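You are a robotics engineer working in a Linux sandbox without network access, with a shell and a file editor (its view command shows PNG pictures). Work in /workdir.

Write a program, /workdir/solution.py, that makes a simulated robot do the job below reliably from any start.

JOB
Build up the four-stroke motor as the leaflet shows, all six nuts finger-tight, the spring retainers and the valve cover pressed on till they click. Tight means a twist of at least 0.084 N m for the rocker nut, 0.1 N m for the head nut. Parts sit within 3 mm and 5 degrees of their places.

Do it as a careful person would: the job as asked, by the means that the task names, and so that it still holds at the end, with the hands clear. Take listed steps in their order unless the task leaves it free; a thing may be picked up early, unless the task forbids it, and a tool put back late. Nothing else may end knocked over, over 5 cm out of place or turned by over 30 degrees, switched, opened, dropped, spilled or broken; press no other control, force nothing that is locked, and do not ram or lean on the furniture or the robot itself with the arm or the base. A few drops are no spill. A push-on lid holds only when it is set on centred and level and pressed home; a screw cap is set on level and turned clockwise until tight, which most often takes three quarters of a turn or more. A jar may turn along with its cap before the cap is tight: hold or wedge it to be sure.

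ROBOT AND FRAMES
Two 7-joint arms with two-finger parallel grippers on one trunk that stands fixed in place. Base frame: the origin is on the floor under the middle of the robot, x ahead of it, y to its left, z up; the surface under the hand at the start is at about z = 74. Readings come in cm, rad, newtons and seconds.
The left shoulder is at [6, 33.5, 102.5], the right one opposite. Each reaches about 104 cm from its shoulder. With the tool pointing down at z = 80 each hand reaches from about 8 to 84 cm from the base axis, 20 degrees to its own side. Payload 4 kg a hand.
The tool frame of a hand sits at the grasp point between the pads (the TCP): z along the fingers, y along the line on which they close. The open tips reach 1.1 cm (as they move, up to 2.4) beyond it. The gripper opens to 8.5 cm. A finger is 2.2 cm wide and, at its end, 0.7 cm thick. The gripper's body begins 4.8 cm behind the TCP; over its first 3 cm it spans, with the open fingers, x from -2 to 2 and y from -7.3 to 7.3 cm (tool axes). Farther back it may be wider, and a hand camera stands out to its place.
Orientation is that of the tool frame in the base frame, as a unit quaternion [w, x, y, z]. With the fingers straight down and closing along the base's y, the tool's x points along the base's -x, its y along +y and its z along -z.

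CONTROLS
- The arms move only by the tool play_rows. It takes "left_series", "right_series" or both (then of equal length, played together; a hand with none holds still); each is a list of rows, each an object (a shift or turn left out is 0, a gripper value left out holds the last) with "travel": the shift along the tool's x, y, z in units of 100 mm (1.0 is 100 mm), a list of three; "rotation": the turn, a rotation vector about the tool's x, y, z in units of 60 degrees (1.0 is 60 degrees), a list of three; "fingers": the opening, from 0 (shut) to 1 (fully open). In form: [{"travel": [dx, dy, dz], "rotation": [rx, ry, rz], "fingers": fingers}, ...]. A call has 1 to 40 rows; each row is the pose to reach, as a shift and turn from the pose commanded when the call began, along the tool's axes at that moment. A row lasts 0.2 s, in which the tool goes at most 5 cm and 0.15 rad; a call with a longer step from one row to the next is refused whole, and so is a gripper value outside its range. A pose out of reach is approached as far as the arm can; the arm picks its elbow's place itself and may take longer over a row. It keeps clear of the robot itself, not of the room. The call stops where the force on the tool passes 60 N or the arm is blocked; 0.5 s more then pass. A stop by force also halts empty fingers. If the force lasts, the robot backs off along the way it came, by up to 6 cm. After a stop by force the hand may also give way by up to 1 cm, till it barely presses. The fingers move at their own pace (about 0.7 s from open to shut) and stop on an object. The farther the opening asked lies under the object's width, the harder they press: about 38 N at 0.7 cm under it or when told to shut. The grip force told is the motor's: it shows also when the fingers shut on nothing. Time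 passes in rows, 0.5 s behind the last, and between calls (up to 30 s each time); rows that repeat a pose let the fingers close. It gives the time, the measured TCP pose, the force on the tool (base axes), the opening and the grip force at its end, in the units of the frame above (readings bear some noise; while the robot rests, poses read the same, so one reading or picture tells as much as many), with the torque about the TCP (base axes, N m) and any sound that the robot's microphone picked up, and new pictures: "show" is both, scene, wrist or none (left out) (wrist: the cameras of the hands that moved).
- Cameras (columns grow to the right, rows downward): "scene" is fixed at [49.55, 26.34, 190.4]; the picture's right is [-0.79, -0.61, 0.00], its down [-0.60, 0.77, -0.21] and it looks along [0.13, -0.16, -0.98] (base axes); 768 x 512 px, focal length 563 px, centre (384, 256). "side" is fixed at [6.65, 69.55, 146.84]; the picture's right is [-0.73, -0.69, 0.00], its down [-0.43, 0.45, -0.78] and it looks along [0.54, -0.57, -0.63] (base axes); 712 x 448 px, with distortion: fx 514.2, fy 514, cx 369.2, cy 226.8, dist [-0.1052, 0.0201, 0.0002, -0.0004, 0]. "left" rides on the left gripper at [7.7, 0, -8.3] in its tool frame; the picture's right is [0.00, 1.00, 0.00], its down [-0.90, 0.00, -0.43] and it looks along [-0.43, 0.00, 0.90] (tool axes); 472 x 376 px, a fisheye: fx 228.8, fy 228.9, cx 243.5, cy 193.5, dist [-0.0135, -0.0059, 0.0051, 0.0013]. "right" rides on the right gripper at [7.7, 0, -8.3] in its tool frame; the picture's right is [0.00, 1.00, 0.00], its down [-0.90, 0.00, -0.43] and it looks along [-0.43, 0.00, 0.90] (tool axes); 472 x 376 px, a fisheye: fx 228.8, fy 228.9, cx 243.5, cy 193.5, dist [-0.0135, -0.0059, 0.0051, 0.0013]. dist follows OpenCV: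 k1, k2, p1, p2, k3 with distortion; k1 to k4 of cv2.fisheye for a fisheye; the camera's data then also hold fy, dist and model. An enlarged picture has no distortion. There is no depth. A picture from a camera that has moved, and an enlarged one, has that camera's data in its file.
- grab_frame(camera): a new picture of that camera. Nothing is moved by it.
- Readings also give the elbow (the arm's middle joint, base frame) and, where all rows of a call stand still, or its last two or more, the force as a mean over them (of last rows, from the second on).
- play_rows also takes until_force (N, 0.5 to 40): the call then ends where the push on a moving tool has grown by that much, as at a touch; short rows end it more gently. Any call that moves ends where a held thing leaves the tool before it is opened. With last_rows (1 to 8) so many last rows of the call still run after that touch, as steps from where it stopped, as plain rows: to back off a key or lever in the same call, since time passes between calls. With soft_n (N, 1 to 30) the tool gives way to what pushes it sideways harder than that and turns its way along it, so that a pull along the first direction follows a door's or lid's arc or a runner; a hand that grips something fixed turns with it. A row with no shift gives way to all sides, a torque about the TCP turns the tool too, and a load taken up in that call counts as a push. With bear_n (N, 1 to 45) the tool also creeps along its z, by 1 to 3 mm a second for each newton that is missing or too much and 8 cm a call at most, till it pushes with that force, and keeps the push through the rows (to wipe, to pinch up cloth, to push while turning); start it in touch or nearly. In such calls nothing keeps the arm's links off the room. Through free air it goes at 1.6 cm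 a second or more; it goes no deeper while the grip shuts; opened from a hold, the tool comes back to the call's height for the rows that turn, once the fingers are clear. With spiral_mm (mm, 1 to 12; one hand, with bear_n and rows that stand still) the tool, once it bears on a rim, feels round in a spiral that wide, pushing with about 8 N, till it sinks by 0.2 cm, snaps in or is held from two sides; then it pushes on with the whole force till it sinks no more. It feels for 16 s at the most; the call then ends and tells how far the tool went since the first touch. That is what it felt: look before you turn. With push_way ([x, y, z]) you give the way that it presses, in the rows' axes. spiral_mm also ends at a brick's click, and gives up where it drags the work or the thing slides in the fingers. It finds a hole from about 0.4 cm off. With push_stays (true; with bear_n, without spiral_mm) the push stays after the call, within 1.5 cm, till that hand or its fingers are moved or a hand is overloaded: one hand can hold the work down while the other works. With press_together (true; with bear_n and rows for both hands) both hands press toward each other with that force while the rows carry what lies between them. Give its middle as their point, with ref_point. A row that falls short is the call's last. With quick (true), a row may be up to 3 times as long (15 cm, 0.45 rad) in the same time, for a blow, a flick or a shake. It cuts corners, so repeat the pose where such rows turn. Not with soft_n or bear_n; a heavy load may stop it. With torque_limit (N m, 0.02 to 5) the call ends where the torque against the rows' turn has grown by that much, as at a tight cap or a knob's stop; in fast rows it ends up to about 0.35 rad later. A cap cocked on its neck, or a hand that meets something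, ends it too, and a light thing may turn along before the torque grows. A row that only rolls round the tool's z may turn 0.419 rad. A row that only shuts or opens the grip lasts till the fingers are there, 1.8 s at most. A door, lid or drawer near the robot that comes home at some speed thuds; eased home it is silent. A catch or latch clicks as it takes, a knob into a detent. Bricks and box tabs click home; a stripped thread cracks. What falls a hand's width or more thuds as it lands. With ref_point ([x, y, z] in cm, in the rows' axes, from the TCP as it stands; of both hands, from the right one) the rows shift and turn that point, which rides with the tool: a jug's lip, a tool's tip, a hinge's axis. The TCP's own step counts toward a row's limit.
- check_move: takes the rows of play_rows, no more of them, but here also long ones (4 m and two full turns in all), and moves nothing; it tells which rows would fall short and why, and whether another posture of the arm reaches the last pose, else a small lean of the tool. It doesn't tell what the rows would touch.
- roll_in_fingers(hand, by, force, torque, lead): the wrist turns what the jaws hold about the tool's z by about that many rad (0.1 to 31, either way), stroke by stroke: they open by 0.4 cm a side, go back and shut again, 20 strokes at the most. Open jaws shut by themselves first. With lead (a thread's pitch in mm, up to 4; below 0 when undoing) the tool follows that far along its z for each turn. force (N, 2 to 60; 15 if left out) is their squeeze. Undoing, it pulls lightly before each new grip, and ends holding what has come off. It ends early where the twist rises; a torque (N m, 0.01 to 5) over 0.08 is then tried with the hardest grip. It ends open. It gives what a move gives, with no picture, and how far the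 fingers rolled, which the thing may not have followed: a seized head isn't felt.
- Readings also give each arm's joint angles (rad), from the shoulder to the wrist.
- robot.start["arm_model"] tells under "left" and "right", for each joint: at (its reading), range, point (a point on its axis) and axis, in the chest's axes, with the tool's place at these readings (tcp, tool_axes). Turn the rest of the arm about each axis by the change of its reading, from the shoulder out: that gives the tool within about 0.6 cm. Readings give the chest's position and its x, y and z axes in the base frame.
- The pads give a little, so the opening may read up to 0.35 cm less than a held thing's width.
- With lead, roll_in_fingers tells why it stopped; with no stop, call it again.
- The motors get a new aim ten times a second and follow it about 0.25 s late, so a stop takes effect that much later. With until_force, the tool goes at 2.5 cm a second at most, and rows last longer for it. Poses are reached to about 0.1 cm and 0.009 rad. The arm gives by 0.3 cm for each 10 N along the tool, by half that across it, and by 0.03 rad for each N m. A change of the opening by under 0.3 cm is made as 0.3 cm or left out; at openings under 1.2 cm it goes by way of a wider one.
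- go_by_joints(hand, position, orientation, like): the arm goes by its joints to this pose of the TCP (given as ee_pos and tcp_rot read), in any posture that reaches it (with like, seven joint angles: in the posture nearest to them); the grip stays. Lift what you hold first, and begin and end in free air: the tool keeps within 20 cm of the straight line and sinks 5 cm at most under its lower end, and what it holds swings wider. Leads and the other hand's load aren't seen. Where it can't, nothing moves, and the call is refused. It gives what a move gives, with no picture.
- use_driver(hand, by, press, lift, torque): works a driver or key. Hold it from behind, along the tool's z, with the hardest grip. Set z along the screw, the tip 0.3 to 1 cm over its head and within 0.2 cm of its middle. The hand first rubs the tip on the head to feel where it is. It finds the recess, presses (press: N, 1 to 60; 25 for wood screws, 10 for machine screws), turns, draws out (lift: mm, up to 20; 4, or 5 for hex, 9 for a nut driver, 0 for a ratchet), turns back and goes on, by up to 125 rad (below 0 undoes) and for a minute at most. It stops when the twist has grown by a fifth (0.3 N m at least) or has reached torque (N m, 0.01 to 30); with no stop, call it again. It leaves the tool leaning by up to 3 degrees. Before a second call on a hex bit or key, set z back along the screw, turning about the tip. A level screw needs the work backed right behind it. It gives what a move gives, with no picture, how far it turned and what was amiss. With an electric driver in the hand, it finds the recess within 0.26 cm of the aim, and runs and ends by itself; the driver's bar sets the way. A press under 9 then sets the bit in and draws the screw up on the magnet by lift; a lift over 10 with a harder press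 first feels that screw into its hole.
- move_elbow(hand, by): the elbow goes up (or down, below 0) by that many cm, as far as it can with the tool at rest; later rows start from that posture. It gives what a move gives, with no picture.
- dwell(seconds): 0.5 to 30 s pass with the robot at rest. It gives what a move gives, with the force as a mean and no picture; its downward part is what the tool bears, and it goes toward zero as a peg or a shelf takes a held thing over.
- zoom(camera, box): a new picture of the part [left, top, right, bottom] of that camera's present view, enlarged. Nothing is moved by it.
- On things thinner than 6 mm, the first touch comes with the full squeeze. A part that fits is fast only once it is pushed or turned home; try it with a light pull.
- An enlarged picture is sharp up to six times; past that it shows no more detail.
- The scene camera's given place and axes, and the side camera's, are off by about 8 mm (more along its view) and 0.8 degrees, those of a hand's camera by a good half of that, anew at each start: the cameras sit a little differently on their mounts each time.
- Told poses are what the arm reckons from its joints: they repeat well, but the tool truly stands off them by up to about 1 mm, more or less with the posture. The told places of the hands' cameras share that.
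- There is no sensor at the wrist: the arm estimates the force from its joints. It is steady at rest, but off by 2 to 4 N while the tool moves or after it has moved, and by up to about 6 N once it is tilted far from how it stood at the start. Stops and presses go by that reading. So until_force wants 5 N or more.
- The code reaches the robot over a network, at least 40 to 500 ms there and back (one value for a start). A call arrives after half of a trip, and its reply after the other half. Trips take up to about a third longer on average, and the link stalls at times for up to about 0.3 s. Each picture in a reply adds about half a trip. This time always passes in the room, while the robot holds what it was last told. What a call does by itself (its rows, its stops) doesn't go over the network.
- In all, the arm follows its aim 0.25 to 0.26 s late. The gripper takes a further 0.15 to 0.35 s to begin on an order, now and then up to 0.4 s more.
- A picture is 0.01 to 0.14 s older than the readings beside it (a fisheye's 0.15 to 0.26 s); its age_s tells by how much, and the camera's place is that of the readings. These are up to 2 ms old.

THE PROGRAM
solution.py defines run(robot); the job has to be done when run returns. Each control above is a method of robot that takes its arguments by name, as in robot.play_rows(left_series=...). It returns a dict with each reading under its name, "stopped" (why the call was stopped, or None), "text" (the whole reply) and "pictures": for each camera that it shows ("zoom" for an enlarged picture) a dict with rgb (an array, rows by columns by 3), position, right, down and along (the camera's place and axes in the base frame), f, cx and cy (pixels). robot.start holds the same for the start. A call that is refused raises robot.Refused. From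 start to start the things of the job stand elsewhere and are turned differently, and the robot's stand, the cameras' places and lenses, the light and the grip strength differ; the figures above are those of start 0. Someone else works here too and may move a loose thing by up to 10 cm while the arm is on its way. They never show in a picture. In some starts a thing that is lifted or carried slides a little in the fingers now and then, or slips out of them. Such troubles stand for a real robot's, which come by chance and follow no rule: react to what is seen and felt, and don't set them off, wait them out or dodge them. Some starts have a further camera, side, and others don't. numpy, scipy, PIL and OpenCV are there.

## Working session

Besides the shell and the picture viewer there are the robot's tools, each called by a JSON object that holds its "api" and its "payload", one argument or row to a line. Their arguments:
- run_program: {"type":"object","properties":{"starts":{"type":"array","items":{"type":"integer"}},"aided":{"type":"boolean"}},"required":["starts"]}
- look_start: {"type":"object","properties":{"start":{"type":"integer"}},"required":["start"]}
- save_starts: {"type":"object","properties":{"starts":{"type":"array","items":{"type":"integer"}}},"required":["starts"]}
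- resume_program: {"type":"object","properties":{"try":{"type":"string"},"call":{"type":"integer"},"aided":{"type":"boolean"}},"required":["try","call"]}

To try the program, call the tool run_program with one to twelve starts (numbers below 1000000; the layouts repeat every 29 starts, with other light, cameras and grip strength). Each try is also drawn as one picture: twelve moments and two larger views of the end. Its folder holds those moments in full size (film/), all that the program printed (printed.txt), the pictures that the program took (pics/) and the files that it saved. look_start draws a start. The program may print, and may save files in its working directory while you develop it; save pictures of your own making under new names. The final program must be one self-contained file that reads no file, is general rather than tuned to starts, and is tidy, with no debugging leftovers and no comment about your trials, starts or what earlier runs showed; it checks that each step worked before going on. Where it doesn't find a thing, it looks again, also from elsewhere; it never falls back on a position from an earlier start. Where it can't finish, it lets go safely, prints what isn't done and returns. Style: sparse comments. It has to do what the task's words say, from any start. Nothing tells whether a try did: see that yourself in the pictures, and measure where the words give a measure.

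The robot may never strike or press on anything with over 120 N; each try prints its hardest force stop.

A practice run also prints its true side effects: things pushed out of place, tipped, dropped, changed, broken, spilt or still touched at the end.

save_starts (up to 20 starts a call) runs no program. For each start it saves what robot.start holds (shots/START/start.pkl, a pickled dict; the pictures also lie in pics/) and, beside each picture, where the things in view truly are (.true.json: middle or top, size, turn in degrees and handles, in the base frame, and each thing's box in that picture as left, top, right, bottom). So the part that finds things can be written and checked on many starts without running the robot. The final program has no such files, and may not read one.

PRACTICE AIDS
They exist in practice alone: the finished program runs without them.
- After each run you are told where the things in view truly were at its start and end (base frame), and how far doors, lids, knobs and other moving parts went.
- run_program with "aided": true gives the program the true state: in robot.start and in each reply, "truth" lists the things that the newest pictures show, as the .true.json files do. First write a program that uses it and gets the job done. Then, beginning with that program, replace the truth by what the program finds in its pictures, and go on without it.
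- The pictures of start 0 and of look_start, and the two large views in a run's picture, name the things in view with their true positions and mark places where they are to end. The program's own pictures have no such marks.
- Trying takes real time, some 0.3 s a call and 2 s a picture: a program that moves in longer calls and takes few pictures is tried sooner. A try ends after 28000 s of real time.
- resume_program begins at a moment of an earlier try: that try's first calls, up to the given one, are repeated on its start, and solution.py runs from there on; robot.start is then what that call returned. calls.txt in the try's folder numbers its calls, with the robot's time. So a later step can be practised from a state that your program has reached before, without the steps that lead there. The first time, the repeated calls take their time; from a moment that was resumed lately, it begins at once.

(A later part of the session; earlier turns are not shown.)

{"api": "run_program", "payload": {
  "starts": [88,95,97,98,101,102,103,105,107,110,111,113]
}}

```text
start 88: the program ran to its end; ended at 2190 s after 1020 calls; force stops 0; side effects: none; picture: runs/036_start88/film.png
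truly, at the start (base frame, cm): head gasket middle [72.8, 15.9, 75.7], turned -89.0 degrees; cylinder head middle [43.8, 5.8, 77.7], turned -85.0 degrees; guide plate middle [61.3, 14.7, 74.8], turned 4.0 degrees; push rod middle [67.6, -21.6, 80.1], turned -76.0 degrees; blue valve spring middle [57.0, -33.4, 75.2], turned -12.0 degrees; rocker arm middle [78.0, -10.4, 74.6], turned -18.0 degrees; push rod middle [68.7, -26.4, 80.1], turned -76.0 degrees; blue valve spring middle [76.5, -27.9, 75.2], turned -50.0 degrees; rocker arm middle [64.1, -15.5, 74.6], turned 109.0 degrees; head nut middle [50.1, -38.1, 74.8], turned -43.0 degrees; head nut middle [77.2, -22.3, 74.8], turned 7.0 degrees; head nut middle [75.5, 5.7, 74.8], turned 55.0 degrees; head nut middle [53.5, -26.8, 74.8], turned 66.0 degrees; spring retainer middle [62.2, 7.6, 74.4], turned 2.0 degrees; spring retainer middle [75.0, -1.4, 74.4], turned -77.0 degrees; rocker nut middle [55.3, 5.5, 74.6], turned 104.0 degrees
truly, at the end (base frame, cm): head gasket middle [66.9, -2.9, 83.3], turned -90.0 degrees; cylinder head middle [65.2, -3.1, 87.1], turned -90.0 degrees; guide plate middle [68.2, -3.0, 88.6], turned -90.0 degrees; push rod middle [69.6, -5.0, 84.2], turned -90.0 degrees; blue valve spring middle [64.3, -1.1, 87.6], turned -32.0 degrees; rocker arm middle [66.9, -5.0, 90.3], turned -90.0 degrees; push rod middle [69.6, -1.2, 84.2], turned -62.0 degrees; blue valve spring middle [64.3, -4.9, 87.6], turned 140.0 degrees; rocker arm middle [66.9, -1.2, 90.3], turned 90.0 degrees; head nut middle [70.8, 2.2, 87.2], turned 132.0 degrees; head nut middle [63.2, 2.2, 87.2], turned -23.0 degrees; head nut middle [63.2, -8.2, 87.1], turned -5.0 degrees; head nut middle [70.8, -8.2,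 87.1], turned -124.0 degrees; spring retainer middle [64.3, -1.2, 89.2], turned -108.0 degrees; spring retainer middle [64.3, -5.0, 89.2], turned 35.0 degrees; rocker nut middle [66.9, -5.0, 91.0], turned 161.0 degrees
TROUBLE 248 the head nut slipped out

start 95: the program ran to its end; ended at 2287 s after 1048 calls; force stops 0; side effects: none; picture: runs/036_start95/film.png
truly, at the start (base frame, cm): head gasket middle [65.3, 23.7, 75.7], turned -97.0 degrees; cylinder head middle [35.1, 23.2, 77.7], turned -38.0 degrees; guide plate middle [49.6, 38.9, 74.8], turned 140.0 degrees; push rod middle [65.8, -16.3, 80.1], turned -89.0 degrees; blue valve spring middle [45.7, 2.9, 75.2], turned -124.0 degrees; rocker arm middle [52.7, -26.0, 74.6], turned 110.0 degrees; push rod middle [65.8, -21.2, 80.1], turned -89.0 degrees; blue valve spring middle [71.4, -17.9, 75.2], turned -47.0 degrees; rocker arm middle [45.6, -18.0, 74.6], turned 14.0 degrees; head nut middle [56.9, -10.1, 74.8], turned 83.0 degrees; head nut middle [52.0, 7.9, 74.8], turned -130.0 degrees; head nut middle [50.0, -9.5, 74.8], turned 3.0 degrees; head nut middle [76.9, -2.6, 74.8], turned -39.0 degrees; spring retainer middle [64.3, -5.6, 74.4], turned 35.0 degrees; spring retainer middle [71.3, -7.9, 74.4], turned 18.0 degrees; rocker nut middle [60.0, -24.8, 74.6], turned 132.0 degrees
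truly, at the end (base frame, cm): head gasket middle [62.0, 6.9, 83.3], turned -90.0 degrees; cylinder head middle [60.2, 7.0, 87.1], turned -90.0 degrees; guide plate middle [63.1, 7.0, 88.6], turned -90.0 degrees; push rod middle [64.5, 5.1, 84.2], turned -94.0 degrees; blue valve spring middle [59.3, 8.9, 87.6], turned -115.0 degrees; rocker arm middle [61.9, 8.8, 90.3], turned 90.0 degrees; push rod middle [64.5, 8.9, 84.2], turned -84.0 degrees; blue valve spring middle [59.2, 5.1, 87.6], turned -68.0 degrees; rocker arm middle [61.9, 5.0, 90.3], turned 91.0 degrees; head nut middle [65.8, 1.8, 87.1], turned -148.0 degrees; head nut middle [58.2, 1.8, 87.1], turned -156.0 degrees; head nut middle [65.8, 12.2, 87.1], turned 105.0 degrees; head nut middle [58.2, 12.2, 87.2], turned -21.0 degrees; spring retainer middle [59.3, 5.1, 89.2], turned 124.0 degrees; spring retainer middle [59.3, 8.9, 89.2], turned 20.0 degrees; rocker nut middle [61.9, 8.9, 91.0], turned 37.0 degrees
TROUBLE 683 the rocker slipped out
TROUBLE 766 the rocker slipped out
TROUBLE 906 the rocker nut slipped out

start 97: the program ran to its end; ended at 2145 s after 1029 calls; force stops 0; side effects: none; picture: runs/036_start97/film.png
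truly, at the start (base frame, cm): head gasket middle [69.2, 28.9, 75.7], turned -84.0 degrees; cylinder head middle [51.2, 33.3, 77.7], turned -143.0 degrees; guide plate middle [52.4, 53.2, 74.8], turned -57.0 degrees; push rod middle [73.9, -17.4, 80.1], turned -103.0 degrees; blue valve spring middle [59.5, 1.3, 75.2], turned 67.0 degrees; rocker arm middle [63.3, -3.8, 74.6], turned 93.0 degrees; push rod middle [72.9, -22.0, 80.1], turned -103.0 degrees; blue valve spring middle [70.2, -5.4, 75.2], turned 121.0 degrees; rocker arm middle [62.0, -18.2, 74.6], turned 18.0 degrees; head nut middle [73.3, 17.4, 74.8], turned -145.0 degrees; head nut middle [54.7, -2.1, 74.8], turned -156.0 degrees; head nut middle [49.1, 15.5, 74.8], turned -180.0 degrees; head nut middle [52.4, 6.1, 74.8], turned -149.0 degrees; spring retainer middle [53.3, 11.7, 74.4], turned 69.0 degrees; spring retainer middle [73.9, 2.5, 74.4], turned -32.0 degrees; rocker nut middle [61.3, -7.7, 74.6], turned 174.0 degrees
truly, at the end (base frame, cm): head gasket middle [62.0, 12.0, 83.3], turned -90.0 degrees; cylinder head middle [60.4, 11.9, 87.1], turned -90.0 degrees; guide plate middle [63.3, 11.9, 88.6], turned -91.0 degrees; push rod middle [64.6, 9.9, 84.2], turned -122.0 degrees; blue valve spring middle [59.4, 13.8, 87.6], turned 148.0 degrees; rocker arm middle [62.1, 13.8, 90.3], turned 92.0 degrees; push rod middle [64.7, 13.8, 84.2], turned -90.0 degrees; blue valve spring middle [59.4, 10.0, 87.6], turned -53.0 degrees; rocker arm middle [62.0, 10.0, 90.3], turned 90.0 degrees; head nut middle [58.2, 17.2, 87.1], turned -74.0 degrees; head nut middle [65.8, 17.2, 87.1], turned -74.0 degrees; head nut middle [65.8, 6.8, 87.1], turned -177.0 degrees; head nut middle [58.2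, 6.8, 87.1], turned 94.0 degrees; spring retainer middle [59.5, 13.9, 89.2], turned 3.0 degrees; spring retainer middle [59.5, 10.1, 89.2], turned 11.0 degrees; rocker nut middle [62.1, 13.8, 91.0], turned -146.0 degrees
TROUBLE 600 the retainer slipped out
TROUBLE 730 the retainer slipped out

start 98: the program ran to its end; ended at 2163 s after 1041 calls; force stops 0; side effects: none; picture: runs/036_start98/film.png
truly, at the start (base frame, cm): head gasket middle [69.7, 33.9, 75.7], turned -77.0 degrees; cylinder head middle [49.2, 36.4, 77.7], turned -108.0 degrees; guide plate middle [49.5, 53.8, 74.8], turned 40.0 degrees; push rod middle [78.3, -12.6, 80.1], turned -93.0 degrees; blue valve spring middle [65.3, 2.2, 75.2], turned -69.0 degrees; rocker arm middle [54.4, -18.7, 74.6], turned 93.0 degrees; push rod middle [78.0, -17.5, 80.1], turned -93.0 degrees; blue valve spring middle [44.8, 6.0, 75.2], turned 135.0 degrees; rocker arm middle [55.8, 19.2, 74.6], turned 177.0 degrees; head nut middle [64.4, 6.3, 74.8], turned -65.0 degrees; head nut middle [68.0, -20.5, 74.8], turned -79.0 degrees; head nut middle [59.2, 10.4, 74.8], turned 49.0 degrees; head nut middle [45.0, 1.3, 74.8], turned -167.0 degrees; spring retainer middle [44.5, -3.6, 74.4], turned -121.0 degrees; spring retainer middle [61.3, -9.4, 74.4], turned -89.0 degrees; rocker nut middle [75.0, -3.4, 74.6], turned 68.0 degrees
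truly, at the end (base frame, cm): head gasket middle [66.9, 17.0, 83.3], turned -90.0 degrees; cylinder head middle [65.3, 17.1, 87.1], turned -90.0 degrees; guide plate middle [68.3, 17.1, 88.6], turned -91.0 degrees; push rod middle [69.6, 15.2, 84.2], turned -138.0 degrees; blue valve spring middle [64.5, 15.1, 87.6], turned 51.0 degrees; rocker arm middle [67.0, 19.0, 90.3], turned 90.0 degrees; push rod middle [69.7, 18.9, 84.2], turned -117.0 degrees; blue valve spring middle [64.5, 19.0, 87.6], turned 157.0 degrees; rocker arm middle [67.1, 15.1, 90.3], turned 91.0 degrees; head nut middle [63.2, 11.8, 87.1], turned 92.0 degrees; head nut middle [70.8, 11.8, 87.1], turned -17.0 degrees; head nut middle [63.2, 22.2, 87.2], turned -71.0 degrees; head nut middle [70.8, 22.2, 87.2], turned 27.0 degrees; spring retainer middle [64.4, 19.0, 89.2], turned -90.0 degrees; spring retainer middle [64.4, 15.2, 89.2], turned -63.0 degrees; rocker nut middle [67.0, 15.2, 91.0], turned -63.0 degrees
TROUBLE 794 the rocker nut slipped out

start 101: the program ran to its end; ended at 2439 s after 1050 calls; force stops 0; side effects: none; picture: runs/036_start101/film.png
truly, at the start (base frame, cm): head gasket middle [75.4, 28.6, 75.7], turned -92.0 degrees; cylinder head middle [60.6, 29.2, 77.7], turned -87.0 degrees; guide plate middle [51.3, 50.1, 74.8], turned 4.0 degrees; push rod middle [76.3, -28.4, 80.1], turned -96.0 degrees; blue valve spring middle [64.0, 18.8, 75.2], turned 50.0 degrees; rocker arm middle [55.5, -4.5, 74.6], turned -77.0 degrees; push rod middle [75.7, -33.3, 80.1], turned -96.0 degrees; blue valve spring middle [75.5, 17.9, 75.2], turned 133.0 degrees; rocker arm middle [42.3, -16.4, 74.6], turned 125.0 degrees; head nut middle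 [55.8, 4.5, 74.8], turned 25.0 degrees; head nut middle [55.3, -20.4, 74.8], turned 135.0 degrees; head nut middle [44.8, -30.2, 74.8], turned -73.0 degrees; head nut middle [68.8, -7.5, 74.8], turned -26.0 degrees; spring retainer middle [76.5, 2.9, 74.4], turned -53.0 degrees; spring retainer middle [85.5, -33.3, 74.4], turned 11.0 degrees; rocker nut middle [70.2, -21.2, 74.6], turned 153.0 degrees
truly, at the end (base frame, cm): head gasket middle [67.1, 7.0, 83.3], turned -90.0 degrees; cylinder head middle [65.2, 7.0, 87.1], turned -90.0 degrees; guide plate middle [68.2, 7.1, 88.6], turned -90.0 degrees; push rod middle [69.6, 5.1, 84.2], turned -129.0 degrees; blue valve spring middle [64.4, 8.9, 87.6], turned -112.0 degrees; rocker arm middle [66.9, 8.9, 90.3], turned -89.0 degrees; push rod middle [69.6, 8.9, 84.2], turned -33.0 degrees; blue valve spring middle [64.3, 5.1, 87.6], turned -12.0 degrees; rocker arm middle [66.9, 5.1, 90.3], turned 90.0 degrees; head nut middle [63.2, 1.8, 87.1], turned -87.0 degrees; head nut middle [70.8, 12.2, 87.1], turned -145.0 degrees; head nut middle [70.8, 1.8, 87.1], turned -37.0 degrees; head nut middle [63.2, 12.2, 87.1], turned 93.0 degrees; rocker nut middle [66.9, 8.9, 91.0], turned 55.0 degrees; rocker nut middle [66.9, 5.1, 91.0], turned 51.0 degrees; valve cover middle [66.9, 7.0, 90.1], turned 90.0 degrees

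start 102: the program ran to its end; ended at 2060 s after 971 calls; force stops 0; side effects: none; picture: runs/036_start102/film.png
truly, at the start (base frame, cm): head gasket middle [67.3, 36.6, 75.7], turned -85.0 degrees; cylinder head middle [41.7, 22.4, 77.7], turned -92.0 degrees; guide plate middle [60.6, 53.8, 74.8], turned -19.0 degrees; push rod middle [72.4, -13.0, 80.1], turned -90.0 degrees; blue valve spring middle [56.6, 5.9, 75.2], turned 122.0 degrees; rocker arm middle [56.8, -16.1, 74.6], turned 94.0 degrees; push rod middle [72.3, -17.9, 80.1], turned -90.0 degrees; blue valve spring middle [70.1, -24.3, 75.2], turned -19.0 degrees; rocker arm middle [61.8, -8.9, 74.6], turned 29.0 degrees; head nut middle [61.8, -2.6, 74.8], turned 160.0 degrees; head nut middle [63.4, -17.1, 74.8], turned 81.0 degrees; head nut middle [38.4, 11.5, 74.8], turned -153.0 degrees; head nut middle [46.4, -2.7, 74.8], turned 113.0 degrees; spring retainer middle [64.4, -21.3, 74.4], turned 170.0 degrees; spring retainer middle [67.7, 4.7, 74.4], turned 0.0 degrees; rocker nut middle [73.6, 2.0, 74.6], turned 100.0 degrees
truly, at the end (base frame, cm): head gasket middle [62.1, 17.0, 83.3], turned -90.0 degrees; cylinder head middle [60.4, 17.0, 87.1], turned -90.0 degrees; guide plate middle [63.4, 17.1, 88.6], turned -89.0 degrees; push rod middle [64.8, 15.2, 84.2], turned -37.0 degrees; blue valve spring middle [59.6, 18.9, 87.6], turned -119.0 degrees; rocker arm middle [62.0, 15.1, 90.3], turned 90.0 degrees; push rod middle [64.7, 19.0, 84.2], turned -163.0 degrees; blue valve spring middle [59.5, 15.1, 87.6], turned 10.0 degrees; rocker arm middle [62.0, 18.9, 90.3], turned 91.0 degrees; head nut middle [58.2, 22.2, 87.1], turned 54.0 degrees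; head nut middle [58.2, 11.8, 87.1], turned 112.0 degrees; head nut middle [65.8, 11.8, 87.1], turned -18.0 degrees; head nut middle [65.8, 22.2, 87.1], turned -136.0 degrees; spring retainer middle [59.5, 15.1, 89.2], turned -121.0 degrees; spring retainer middle [59.5, 18.9, 89.2], turned -76.0 degrees; rocker nut middle [62.1, 18.9, 91.0], turned 101.0 degrees
TROUBLE 295 the head nut slipped out
TROUBLE 758 the rocker nut slipped out

start 103: the program ran to its end; ended at 2424 s after 1028 calls; force stops 0; side effects: none; picture: runs/036_start103/film.png
truly, at the start (base frame, cm): head gasket middle [70.2, 30.7, 75.7], turned -109.0 degrees; cylinder head middle [48.7, -5.3, 77.7], turned -72.0 degrees; guide plate middle [50.6, 38.7, 74.8], turned -26.0 degrees; push rod middle [77.7, -17.7, 80.1], turned -91.0 degrees; blue valve spring middle [73.6, -30.5, 75.2], turned -110.0 degrees; rocker arm middle [69.9, -16.6, 74.6], turned -120.0 degrees; push rod middle [77.5, -22.7, 80.1], turned -91.0 degrees; blue valve spring middle [77.9, 5.9, 75.2], turned -95.0 degrees; rocker arm middle [65.5, -28.3, 74.6], turned 47.0 degrees; head nut middle [52.8, 7.4, 74.8], turned 104.0 degrees; head nut middle [71.7, -2.3, 74.8], turned 66.0 degrees; head nut middle [49.5, -26.1, 74.8], turned 112.0 degrees; head nut middle [73.5, -7.7, 74.8], turned 45.0 degrees; spring retainer middle [75.2, 20.1, 74.4], turned -5.0 degrees; spring retainer middle [66.9, 1.3, 74.4], turned 6.0 degrees; rocker nut middle [74.6, 14.7, 74.6], turned 97.0 degrees
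truly, at the end (base frame, cm): head gasket middle [67.0, 12.0, 83.3], turned -90.0 degrees; cylinder head middle [65.3, 12.0, 87.1], turned -90.0 degrees; guide plate middle [68.3, 12.0, 88.6], turned -91.0 degrees; push rod middle [69.6, 10.1, 84.2], turned -129.0 degrees; blue valve spring middle [64.4, 13.9, 87.6], turned -144.0 degrees; rocker arm middle [67.0, 13.8, 90.3], turned -89.0 degrees; push rod middle [69.6, 13.9, 84.2], turned -129.0 degrees; rocker arm middle [67.0, 10.0, 90.3], turned 91.0 degrees; head nut middle [70.8, 17.2, 87.1], turned -46.0 degrees; head nut middle [63.2, 17.2, 87.1], turned 156.0 degrees; head nut middle [70.8, 6.8, 87.1], turned 141.0 degrees; head nut middle [63.2, 6.8, 87.1], turned 2.0 degrees; spring retainer middle [64.4, 13.9, 89.2], turned -25.0 degrees; spring retainer middle [64.4, 10.1, 89.2], turned 175.0 degrees; rocker nut middle [67.0, 10.1, 91.0], turned -133.0 degrees; valve cover middle [67.0, 12.0, 90.1], turned -89.0 degrees

start 105: the program ran to its end; ended at 2387 s after 1151 calls; force stops 0; side effects: none; picture: runs/036_start105/film.png
truly, at the start (base frame, cm): head gasket middle [67.9, 23.1, 75.7], turned -112.0 degrees; cylinder head middle [48.6, 22.3, 77.7], turned -21.0 degrees; guide plate middle [64.6, 49.4, 74.8], turned 163.0 degrees; push rod middle [66.7, -21.3, 80.1], turned -112.0 degrees; blue valve spring middle [48.3, -14.1, 75.2], turned -159.0 degrees; rocker arm middle [63.5, -37.7, 74.6], turned -40.0 degrees; push rod middle [64.7, -25.8, 80.1], turned -112.0 degrees; blue valve spring middle [58.7, -17.7, 75.2], turned -50.0 degrees; rocker arm middle [39.9, -14.4, 74.6], turned 101.0 degrees; head nut middle [72.2, -8.5, 74.8], turned 170.0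 degrees; head nut middle [59.9, -8.4, 74.8], turned 171.0 degrees; head nut middle [53.3, 0.9, 74.8], turned -58.0 degrees; head nut middle [63.6, -10.4, 74.8], turned 124.0 degrees; spring retainer middle [72.8, 10.0, 74.4], turned 19.0 degrees; spring retainer middle [67.5, -11.0, 74.4], turned -102.0 degrees; rocker nut middle [68.9, -34.9, 74.6], turned -72.0 degrees
truly, at the end (base frame, cm): head gasket middle [62.0, 1.9, 83.3], turned -90.0 degrees; cylinder head middle [60.2, 2.0, 87.1], turned -90.0 degrees; guide plate middle [63.3, 2.0, 88.6], turned -90.0 degrees; push rod middle [64.7, 0.1, 84.2], turned -135.0 degrees; blue valve spring middle [59.4, 3.8, 87.6], turned -138.0 degrees; rocker arm middle [62.0, 0.1, 90.3], turned -90.0 degrees; push rod middle [64.7, 3.9, 84.2], turned -91.0 degrees; blue valve spring middle [59.4, 0.1, 87.6], turned -41.0 degrees; rocker arm middle [61.9, 3.8, 90.3], turned 91.0 degrees; head nut middle [65.8, 7.2, 87.1], turned 147.0 degrees; head nut middle [58.2, -3.2, 87.1], turned 85.0 degrees; head nut middle [58.2, 7.2, 87.1], turned 156.0 degrees; head nut middle [65.8, -3.2, 87.1], turned 5.0 degrees; spring retainer middle [59.3, 0.1, 89.2], turned 37.0 degrees; spring retainer middle [59.3, 3.9, 89.2], turned -139.0 degrees; rocker nut middle [61.9, 3.9, 91.0], turned -64.0 degrees
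TROUBLE 321 the head nut slipped out
TROUBLE 503 the guide plate slipped out
TROUBLE 593 the push rod slipped out
TROUBLE 756 the rocker slipped out
TROUBLE 815 the rocker nut slipped out
TROUBLE 978 the rocker nut slipped out

start 107: the program ran to its end; ended at 2356 s after 943 calls; force stops 0; side effects: none; picture: runs/036_start107/film.png
truly, at the start (base frame, cm): head gasket middle [68.6, 20.0, 75.7], turned -95.0 degrees; cylinder head middle [52.9, 20.8, 77.7], turned 2.0 degrees; guide plate middle [49.9, 5.3, 74.8], turned 155.0 degrees; push rod middle [71.8, -30.5, 80.1], turned -91.0 degrees; blue valve spring middle [58.9, -27.9, 75.2], turned 147.0 degrees; rocker arm middle [74.9, -6.7, 74.6], turned 67.0 degrees; push rod middle [71.6, -35.5, 80.1], turned -91.0 degrees; blue valve spring middle [54.4, -31.8, 75.2], turned 164.0 degrees; rocker arm middle [53.6, -4.2, 74.6], turned -11.0 degrees; head nut middle [68.1, -13.9, 74.8], turned -65.0 degrees; head nut middle [72.2, 7.8, 74.8], turned -120.0 degrees; head nut middle [42.7, 3.1, 74.8], turned 153.0 degrees; head nut middle [48.7, -32.9, 74.8], turned 151.0 degrees; spring retainer middle [61.3, -33.8, 74.4], turned 158.0 degrees; spring retainer middle [46.5, -24.3, 74.4], turned -140.0 degrees; rocker nut middle [66.7, -23.4, 74.6], turned 180.0 degrees
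truly, at the end (base frame, cm): head gasket middle [62.1, 2.0, 83.3], turned -90.0 degrees; cylinder head middle [60.2, 2.0, 87.1], turned -90.0 degrees; guide plate middle [63.2, 2.0, 88.6], turned -91.0 degrees; push rod middle [64.6, 0.1, 84.2], turned -100.0 degrees; blue valve spring middle [59.4, 0.1, 87.6], turned 167.0 degrees; rocker arm middle [61.9, 0.0, 90.3], turned 91.0 degrees; push rod middle [64.6, 3.8, 84.2], turned -61.0 degrees; blue valve spring middle [59.4, 3.9, 87.6], turned 144.0 degrees; rocker arm middle [62.0, 3.8, 90.3], turned 90.0 degrees; head nut middle [58.2, 7.2, 87.1], turned -85.0 degrees; head nut middle [58.2, -3.2, 87.1], turned -33.0 degrees; head nut middle [65.8, 7.2, 87.1], turned -56.0 degrees; head nut middle [65.8, -3.2, 87.1], turned -58.0 degrees; spring retainer middle [59.3, 3.9, 89.2], turned -172.0 degrees; spring retainer middle [59.3, 0.1, 89.2], turned -151.0 degrees; rocker nut middle [61.9, 3.9, 91.0], turned 54.0 degrees
TROUBLE 167 the rocker slipped out

start 110: the program ran to its end; ended at 2510 s after 1157 calls; force stops 0; side effects: none; picture: runs/036_start110/film.png
truly, at the start (base frame, cm): head gasket middle [74.3, 35.1, 75.7], turned -91.0 degrees; cylinder head middle [58.6, 34.9, 77.7], turned -77.0 degrees; guide plate middle [73.1, 48.4, 74.8], turned -43.0 degrees; push rod middle [63.3, -3.9, 80.1], turned -60.0 degrees; blue valve spring middle [56.1, -0.9, 75.2], turned 169.0 degrees; rocker arm middle [46.6, -17.9, 74.6], turned 83.0 degrees; push rod middle [65.7, -8.2, 80.1], turned -60.0 degrees; blue valve spring middle [71.2, 5.9, 75.2], turned -134.0 degrees; rocker arm middle [43.4, 3.8, 74.6], turned -171.0 degrees; head nut middle [51.4, 8.7, 74.8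], turned 81.0 degrees; head nut middle [89.8, 8.1, 74.8], turned -169.0 degrees; head nut middle [57.8, 6.9, 74.8], turned 1.0 degrees; head nut middle [53.6, -16.6, 74.8], turned -73.0 degrees; spring retainer middle [61.1, -20.3, 74.4], turned 22.0 degrees; spring retainer middle [57.5, 12.4, 74.4], turned 108.0 degrees; rocker nut middle [48.1, 17.9, 74.6], turned -115.0 degrees
truly, at the end (base frame, cm): head gasket middle [67.0, 16.9, 83.3], turned -90.0 degrees; cylinder head middle [65.2, 17.0, 87.1], turned -90.0 degrees; guide plate middle [68.1, 16.9, 88.6], turned -90.0 degrees; push rod middle [69.5, 18.8, 84.2], turned -49.0 degrees; blue valve spring middle [64.3, 18.9, 87.6], turned -150.0 degrees; rocker arm middle [66.9, 18.8, 90.3], turned 91.0 degrees; push rod middle [69.5, 15.0, 84.2], turned -65.0 degrees; blue valve spring middle [64.3, 15.0, 87.6], turned 15.0 degrees; rocker arm middle [67.0, 15.0, 90.3], turned -90.0 degrees; head nut middle [70.8, 22.2, 87.2], turned 179.0 degrees; head nut middle [63.2, 11.8, 87.1], turned 35.0 degrees; head nut middle [70.8, 11.8, 87.1], turned -168.0 degrees; head nut middle [63.2, 22.2, 87.1], turned 44.0 degrees; spring retainer middle [64.3, 18.9, 89.2], turned 59.0 degrees; spring retainer middle [64.3, 15.1, 89.2], turned -67.0 degrees; rocker nut middle [66.9, 18.9, 91.0], turned 119.0 degrees
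TROUBLE 167 the head slipped out
TROUBLE 479 the push rod slipped out
TROUBLE 568 the spring slipped out

start 111: the program ran to its end; ended at 2146 s after 971 calls; force stops 0; side effects: none; picture: runs/036_start111/film.png
truly, at the start (base frame, cm): head gasket middle [66.2, 32.7, 75.7], turned -96.0 degrees; cylinder head middle [48.6, 32.8, 77.7], turned 59.0 degrees; guide plate middle [49.9, 59.0, 74.8], turned 93.0 degrees; push rod middle [70.4, -14.8, 80.1], turned -95.0 degrees; blue valve spring middle [53.9, -3.6, 75.2], turned 162.0 degrees; rocker arm middle [37.9, 9.1, 74.6], turned -57.0 degrees; push rod middle [69.9, -19.7, 80.1], turned -95.0 degrees; blue valve spring middle [76.0, -25.8, 75.2], turned 43.0 degrees; rocker arm middle [60.8, -15.9, 74.6], turned -171.0 degrees; head nut middle [50.1, 20.2, 74.8], turned 165.0 degrees; head nut middle [40.0, -5.5, 74.8], turned 168.0 degrees; head nut middle [60.9, 5.2, 74.8], turned -168.0 degrees; head nut middle [62.6, -3.3, 74.8], turned -145.0 degrees; spring retainer middle [54.6, 6.3, 74.4], turned 70.0 degrees; spring retainer middle [51.9, -21.5, 74.4], turned 96.0 degrees; rocker nut middle [46.6, 16.3, 74.6], turned -68.0 degrees
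truly, at the end (base frame, cm): head gasket middle [62.0, 17.0, 83.3], turned -90.0 degrees; cylinder head middle [60.2, 17.0, 87.1], turned -90.0 degrees; guide plate middle [63.2, 17.0, 88.6], turned -90.0 degrees; push rod middle [64.5, 18.9, 84.2], turned -68.0 degrees; blue valve spring middle [59.4, 18.8, 87.6], turned 172.0 degrees; rocker arm middle [62.0, 18.9, 90.3], turned -89.0 degrees; push rod middle [64.7, 15.0, 84.2], turned -79.0 degrees; blue valve spring middle [59.4, 15.1, 87.6], turned 75.0 degrees; rocker arm middle [61.9, 15.1, 90.3], turned -89.0 degrees; head nut middle [58.2, 22.2, 87.1], turned -124.0 degrees; head nut middle [65.8, 22.2, 87.1], turned -74.0 degrees; head nut middle [58.2, 11.8, 87.1], turned -27.0 degrees; head nut middle [65.8, 11.8, 87.1], turned -56.0 degrees; spring retainer middle [59.4, 15.1, 89.2], turned -129.0 degrees; spring retainer middle [59.3, 18.9, 89.2], turned 139.0 degrees; rocker nut middle [62.0, 15.1, 91.0], turned 30.0 degrees

start 113: the program ran to its end; ended at 2102 s after 976 calls; force stops 0; side effects: none; picture: runs/036_start113/film.png
truly, at the start (base frame, cm): head gasket middle [75.3, 37.2, 75.7], turned -98.0 degrees; cylinder head middle [54.3, 33.1, 77.7], turned -166.0 degrees; guide plate middle [48.4, 49.2, 74.8], turned -91.0 degrees; push rod middle [78.1, -15.1, 80.1], turned -109.0 degrees; blue valve spring middle [49.0, -2.7, 75.2], turned 32.0 degrees; rocker arm middle [75.6, -1.9, 74.6], turned 171.0 degrees; push rod middle [76.4, -19.7, 80.1], turned -109.0 degrees; blue valve spring middle [53.3, -2.1, 75.2], turned 167.0 degrees; rocker arm middle [55.6, 11.4, 74.6], turned -54.0 degrees; head nut middle [65.7, 34.2, 74.8], turned -14.0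 degrees; head nut middle [67.4, 1.3, 74.8], turned -119.0 degrees; head nut middle [77.8, 12.8, 74.8], turned 71.0 degrees; head nut middle [71.3, -2.4, 74.8], turned -148.0 degrees; spring retainer middle [74.9, 25.0, 74.4], turned -30.0 degrees; spring retainer middle [59.9, 2.1, 74.4], turned -29.0 degrees; rocker nut middle [77.3, 19.2, 74.6], turned -40.0 degrees
truly, at the end (base frame, cm): head gasket middle [67.1, 17.0, 83.3], turned -90.0 degrees; cylinder head middle [65.3, 16.9, 87.1], turned -90.0 degrees; guide plate middle [68.2, 17.0, 88.6], turned -89.0 degrees; push rod middle [69.5, 15.1, 84.2], turned -70.0 degrees; blue valve spring middle [64.5, 18.8, 87.6], turned 53.0 degrees; rocker arm middle [67.0, 15.0, 90.3], turned 91.0 degrees; push rod middle [69.5, 19.0, 84.2], turned -160.0 degrees; blue valve spring middle [64.5, 15.1, 87.6], turned -121.0 degrees; rocker arm middle [66.9, 18.8, 90.3], turned 91.0 degrees; head nut middle [70.8, 22.2, 87.2], turned 49.0 degrees; head nut middle [63.2, 11.8, 87.1], turned -83.0 degrees; head nut middle [70.8, 11.8, 87.2], turned -164.0 degrees; head nut middle [63.2, 22.2, 87.2], turned -13.0 degrees; spring retainer middle [64.4, 15.0, 89.2], turned -31.0 degrees; spring retainer middle [64.4, 18.8, 89.2], turned -9.0 degrees; rocker nut middle [67.0, 18.8, 91.0], turned -59.0 degrees
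TROUBLE 351 the head nut slipped out
```

```bash
cd /workdir; cp -r src v/src_036; ls runs/036_start88 runs/036_start88/film | head -50; for d in runs/036_start*; do echo "$d $(grep -a END $d/log.txt | cut -c1-50) tight:$(grep -a -c 'TIGHT True' $d/log.txt)/$(grep -a -c 'TIGHT' $d/log.txt) pressed:$(grep -a -c 'PRESSED True' $d/log.txt)/$(grep -a -c PRESSED $d/log.txt) snap:$(grep -a -c 'heard: snap' $d/log.txt) other:$(grep -a -o 'heard: [a-z ,]*' $d/log.txt | grep -v snap | sort | uniq -c | tr '\n' ' ') nottaken:$(grep -a -c 'NOT TAKEN' $d/log.txt) surveys:$(grep -a -c SURVEY $d/log.txt) rakes:$(grep -a -c RAKE $d/log.txt)"; done; cat runs/036_start88/printed.txt
```

```text
runs/036_start88:
calls.txt
film
film.png
log.txt
meta.pkl
pics
printed.txt
solution.py
state1.pkl
state10.pkl
state11.pkl
state12.pkl
state13.pkl
state14.pkl
state15.pkl
state16.pkl
state17.pkl
state2.pkl
state3.pkl
state4.pkl
state5.pkl
state6.pkl
state7.pkl
state8.pkl
state9.pkl
survey131.pkl

runs/036_start88/film:
00_0s.png
01_49s.png
02_99s.png
03_205s.png
04_321s.png
05_500s.png
06_771s.png
07_957s.png
08_1190s.png
09_1470s.png
10_1817s.png
11_2190s.png
runs/036_start101 [1050 2438s] END real 3598 cpu 88 mem 296 {'OPENBL tight:6/6 pressed:3/3 snap:3 other: nottaken:3 surveys:1 rakes:1
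runs/036_start102 [971 2060s] END real 3129 cpu 74 mem 322 {'OPENBLA tight:6/6 pressed:3/3 snap:3 other:      1 heard: thud   nottaken:0 surveys:1 rakes:0
runs/036_start103 [1028 2424s] END real 3491 cpu 77 mem 285 {'OPENBL tight:6/6 pressed:3/3 snap:3 other: nottaken:1 surveys:1 rakes:0
runs/036_start105 [1151 2387s] END real 3498 cpu 101 mem 340 {'OPENB tight:6/6 pressed:3/3 snap:3 other:      2 heard: thud   nottaken:0 surveys:1 rakes:0
runs/036_start107 [943 2356s] END real 3585 cpu 102 mem 301 {'OPENBL tight:6/6 pressed:3/3 snap:3 other: nottaken:1 surveys:1 rakes:1
runs/036_start110 [1157 2510s] END real 3958 cpu 113 mem 343 {'OPENB tight:6/6 pressed:3/3 snap:3 other:      1 heard: thud   nottaken:1 surveys:2 rakes:0
runs/036_start111 [971 2146s] END real 3257 cpu 66 mem 286 {'OPENBLA tight:6/6 pressed:3/3 snap:3 other: nottaken:1 surveys:1 rakes:0
runs/036_start113 [976 2102s] END real 3513 cpu 82 mem 299 {'OPENBLA tight:6/6 pressed:3/3 snap:3 other:      1 heard: thud   nottaken:1 surveys:1 rakes:0
runs/036_start88 [1020 2190s] END real 3351 cpu 99 mem 291 {'OPENBL tight:6/6 pressed:3/3 snap:4 other:      1 heard: pop  nottaken:0 surveys:1 rakes:0
runs/036_start95 [1048 2287s] END real 3309 cpu 90 mem 295 {'OPENBL tight:6/6 pressed:3/3 snap:3 other:      1 heard: thud   nottaken:0 surveys:1 rakes:0
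runs/036_start97 [1029 2145s] END real 3229 cpu 89 mem 292 {'OPENBL tight:6/6 pressed:3/3 snap:3 other:      1 heard: thud   nottaken:1 surveys:1 rakes:0
runs/036_start98 [1041 2163s] END real 3233 cpu 104 mem 352 {'OPENB tight:6/6 pressed:3/3 snap:3 other: nottaken:2 surveys:1 rakes:0
TROUBLE 248 the head nut slipped out
```

View /workdir/runs/036_start101/film.png

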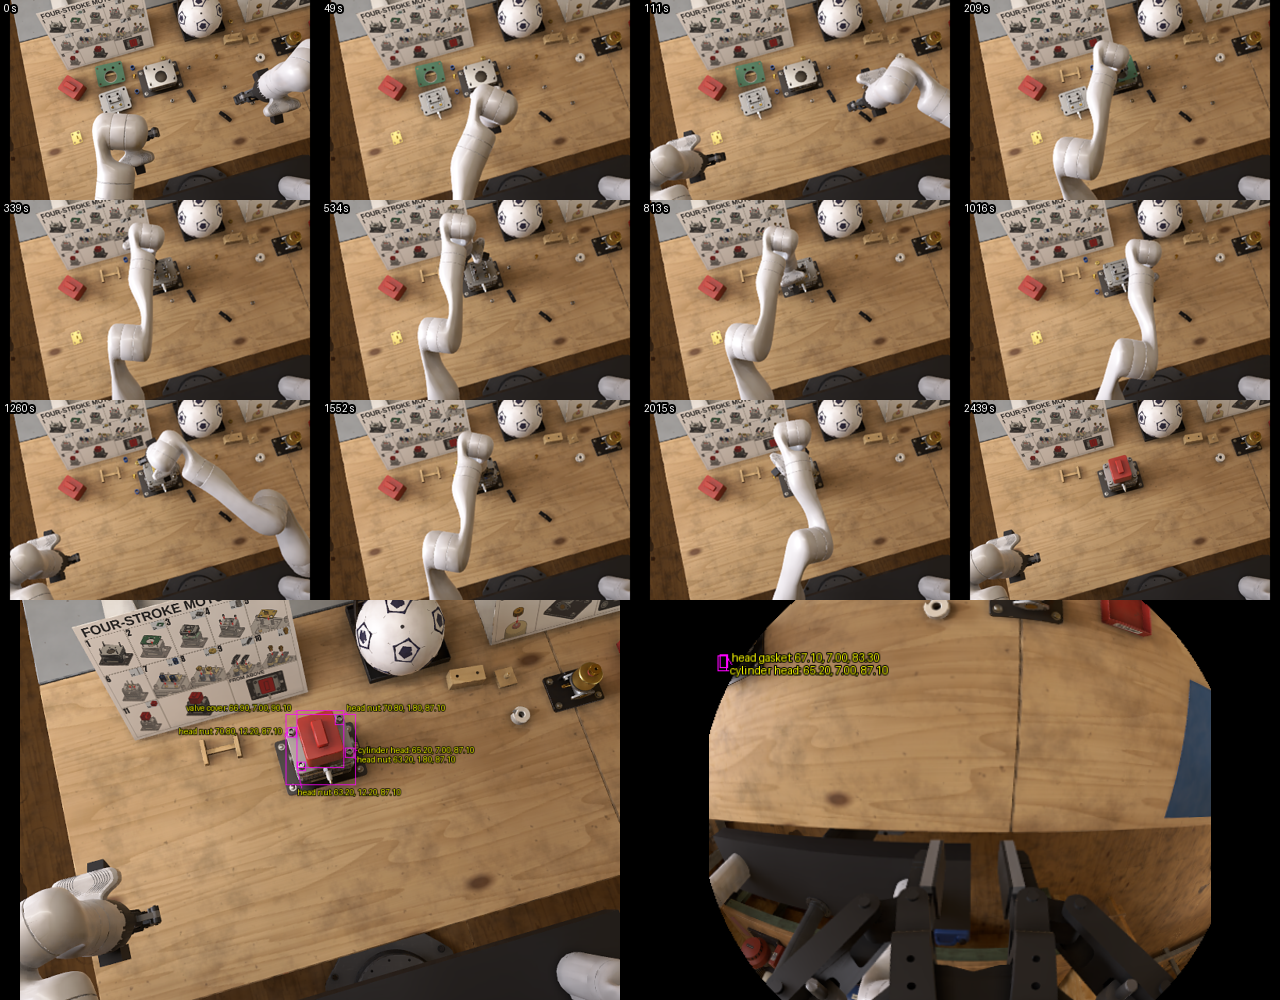

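```bash
cd /workdir && grep -a -B6 -A12 "heard: pop" runs/036_start88/log.txt | cut -c1-260 | sed -E 's/ q \[[^]]*\]//' ; echo; for d in runs/036_start*; do echo -n "$d: "; grep -a -B4 "TIGHT" $d/log.txt | grep -a "torque" | sed -E 's/.* M(-?[0-9.]+) .*rolled: ([-0-9.]+).*/\1/' | tr '\n' ' ' | cut -c1-200; echo; done; grep -a -B6 "TIGHT" runs/036_start88/log.txt | head -8 | cut -c1-420
```

```text
[999 2144s]    . l 1 {'bear_n': 8, 'spiral_mm': 3}  [66.98 -3.01 95.23] e [-0.03  0.   -0.31] F [ 0.  -2.2  2.2] M-0.03 w 2.42 30.6 the left tool went since the first touch: [0.07, -0.01, -0.53] | heard: snap | stopped in
[1000 2145s]    . l 3 {'until_force': 6}  [66.98 -3.01 95.23] e [ 0.    0.   -0.25] F [-0.4 -2.5 -4.1] M-0.05 w 2.42 30.1 
[1001 2162s]    . l 1 {'bear_n': 32, 'spiral_mm': 3}  [67.08 -3.01 95.17] e [ 0.1   0.   -0.31] F [  2.1 -10.1   7.5] M0.31 w 2.42 30.5 the left tool went since the first touch: [0.06, 0.0, -0.07]
[1002 2162s] bottom cover q 0.8 d(base) [ 0.11 -0.04  0.03] d(tool) [ 0.11  0.04 -0.01] r(tool) [-0.2  1.3 -0. ] at [66.78 -2.97 86.28] 
[1002 2162s]    seat err [ 0.01  0.03 -0.42]
[1003 2164s]    . l 1  g3.0 [67.08 -3.01 95.18] e [0.   0.   0.01] F [-1.2 -3.1  1. ] M-0.09 w 3.04 0.0 
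[1004 2166s]    . l 6   [66.93 -2.45 96.74] e [-0.15  0.6  -0.93] F [ 0.1 -2.9  1.3] M-0.26 w 3.04 0.1 heard: pop
[1005 2167s]    . dwell [66.93 -2.44 96.7 ] e [-0.15  0.61 -0.97] 
[1006 2168s]    . l 1  g3.2 [66.93 -2.44 96.72] e [0.   0.   0.02] F [ 0.  -2.8  1.3] M-0.27 w 3.04 0.0 
[1007 2170s]    . l 6   [67.02 -3.04 95.65] e [ 0.03 -0.    0.01] F [-0.5 -3.4  1.5] M-0.05 w 3.04 0.1 
[1008 2173s]    . l 12 {'bear_n': 25}  [67.04 -3.16 94.93] e [ 0.05 -0.12 -0.71] F [-3.2 -2.6 25.1] M-0.03 w 3.25 5.0 heard: snap
[1009 2174s]    . l 4   [66.94 -3.02 95.72] e [-0.1   0.14 -2.21] F [-0.4 -1.9  1.2] M-0.05 w 3.04 0.0 
[1010 2176s]    . l 4   [67.01 -3.15 97.94] e [-0.03  0.01  0.01] F [-0.8 -2.   0.1] M-0.30 w 3.04 0.1 
[1011 2177s]    . dwell [67.02 -3.15 97.91] e [-0.02  0.01 -0.02] 
[1011 2177s] PRESSED True
[1012 2177s] check cover q 0.78 d(base) [-0.   -0.01 -0.25] d(tool) [-0.05  0.02  0.25] r(tool) [-0.2  0.3 -0.6] at [66.77 -3.01 86.15] 
[1012 2177s] WITHDRAW 
[1013 2178s]    . dwell [67.02 -3.15 97.92] e [-0.02  0.01 -0.01] 
[1014 2179s]    . l 1  g3.6 [67.01 -3.14 97.93] e [-0.03  0.02  0.  ] F [-0.6 -1.7  0. ] M-0.17 w 3.64 0.0 

runs/036_start101: 0.06 -0.06 -0.01 0.04 -0.05 0.03 -0.04 -0.05 -0.06 -0.02 -0.11 0.01 

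runs/036_start102: 0.02 0.02 -0.05 -0.10 -0.02 -0.14 0.05 -0.01 0.02 0.01 0.01 -0.10 

runs/036_start103: -0.17 -0.19 -0.19 -0.11 -0.03 -0.11 0.02 -0.04 -0.03 0.05 -0.02 -0.09 

runs/036_start105: 0.06 0.09 0.18 0.18 -0.01 0.15 0.18 0.11 0.16 0.22 0.18 0.16 

runs/036_start107: 0.09 0.09 -0.04 0.05 0.20 0.06 0.19 0.18 0.13 0.33 0.30 0.22 

runs/036_start110: 0.05 0.13 0.11 0.15 0.18 -0.03 0.16 0.06 0.04 0.01 0.17 0.01 

runs/036_start111: 0.11 0.07 0.05 -0.03 0.05 -0.01 -0.01 0.09 -0.14 -0.06 -0.02 -0.03 

runs/036_start113: 0.08 -0.06 0.06 0.09 0.14 0.14 0.01 0.20 0.11 0.22 0.13 0.11 

runs/036_start88: -0.12 -0.18 0.00 0.05 -0.25 -0.19 -0.07 -0.09 -0.07 -0.18 -0.03 0.04 

runs/036_start95: -0.03 -0.09 -0.01 0.04 -0.02 0.08 -0.02 0.03 0.04 0.20 0.07 0.10 

runs/036_start97: 0.00 -0.04 -0.21 -0.22 -0.13 -0.06 -0.01 0.03 -0.04 0.04 -0.01 -0.17 

runs/036_start98: -0.02 0.19 0.04 -0.06 0.01 -0.05 0.02 0.09 -0.02 0.03 0.08 0.00 

[299 475s]    . l 1  g2.0 [70.71  2.24 89.56] e [ 0.    0.   -0.01] F [-1.  -2.2  0.3] M-0.21 w 2.03 0.1 q [ 0.5  1.2  0.4  0.2 -0.4  1.7 -1.4] 
[300 477s]    . l 5   [70.69  2.3  89.55] e [-0.05  0.02 -0.05] F [-0.2 -1.4  0.4] M-0.23 w 2.03 0.1 q [ 0.5  1.2  0.3  0.2 -0.3  1.7 -0.4] 
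[301 489s]    . l 0 {'hand': 'left', 'by': 4.0, 'lead': 1.25, 'torque': 0.18}  [70.81  2.28 89.64] e  F [ 0.3 -2.2  1. ] M-0.12 w 2.13 0.1 q [ 0.5  1.3  0.3  0.1 -0.3  1.7 -0.2] fingers rolled: 0.035 | strokes: 2 | stopped: the twist at the wrist rose to the torque asked for
[302 500s]    . l 0 {'hand': 'left', 'by': 4.0, 'lead': 1.25, 'torque': 0.18}  [70.79  2.28 89.65] e  F [ 0.1 -2.8  0.5] M-0.18 w 2.13 0.1 q [ 0.5  1.3  0.3  0.2 -0.3  1.7 -0.1] fingers rolled: 0.035 | strokes: 2 | stopped: the twist at the wrist rose to the torque asked for
[303 502s]    . l 5   [70.79  2.24 92.64] e [ 0.   -0.04 -0.01] F [ 0.2 -1.3  1. ] M-0.23 w 2.13 0.1 q [ 0.5  1.2  0.3  0.2 -0.3  1.7 -0.1] 
[304 503s]    . dwell [70.78  2.24 92.63] e [-0.01 -0.04 -0.02] 
[304 503s] TIGHT True
--
```

```bash
cd /workdir && python - <<'EOF'
from PIL import Image, ImageDraw
import glob
ds=sorted(glob.glob('runs/036_start*'),key=lambda d:int(d.split('start')[1]))
M=Image.new('RGB',(4*400,3*267))
for i,d in enumerate(ds):
    im=Image.open(sorted(glob.glob(d+'/film/*.png'))[-1]).convert('RGB').resize((400,267)); ImageDraw.Draw(im).text((4,4),d.split('start')[1],fill=(0,255,0)); M.paste(im,(i%4*400,i//4*267))
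M.save('v/a.png')
EOF
```

```text
(no output)
```

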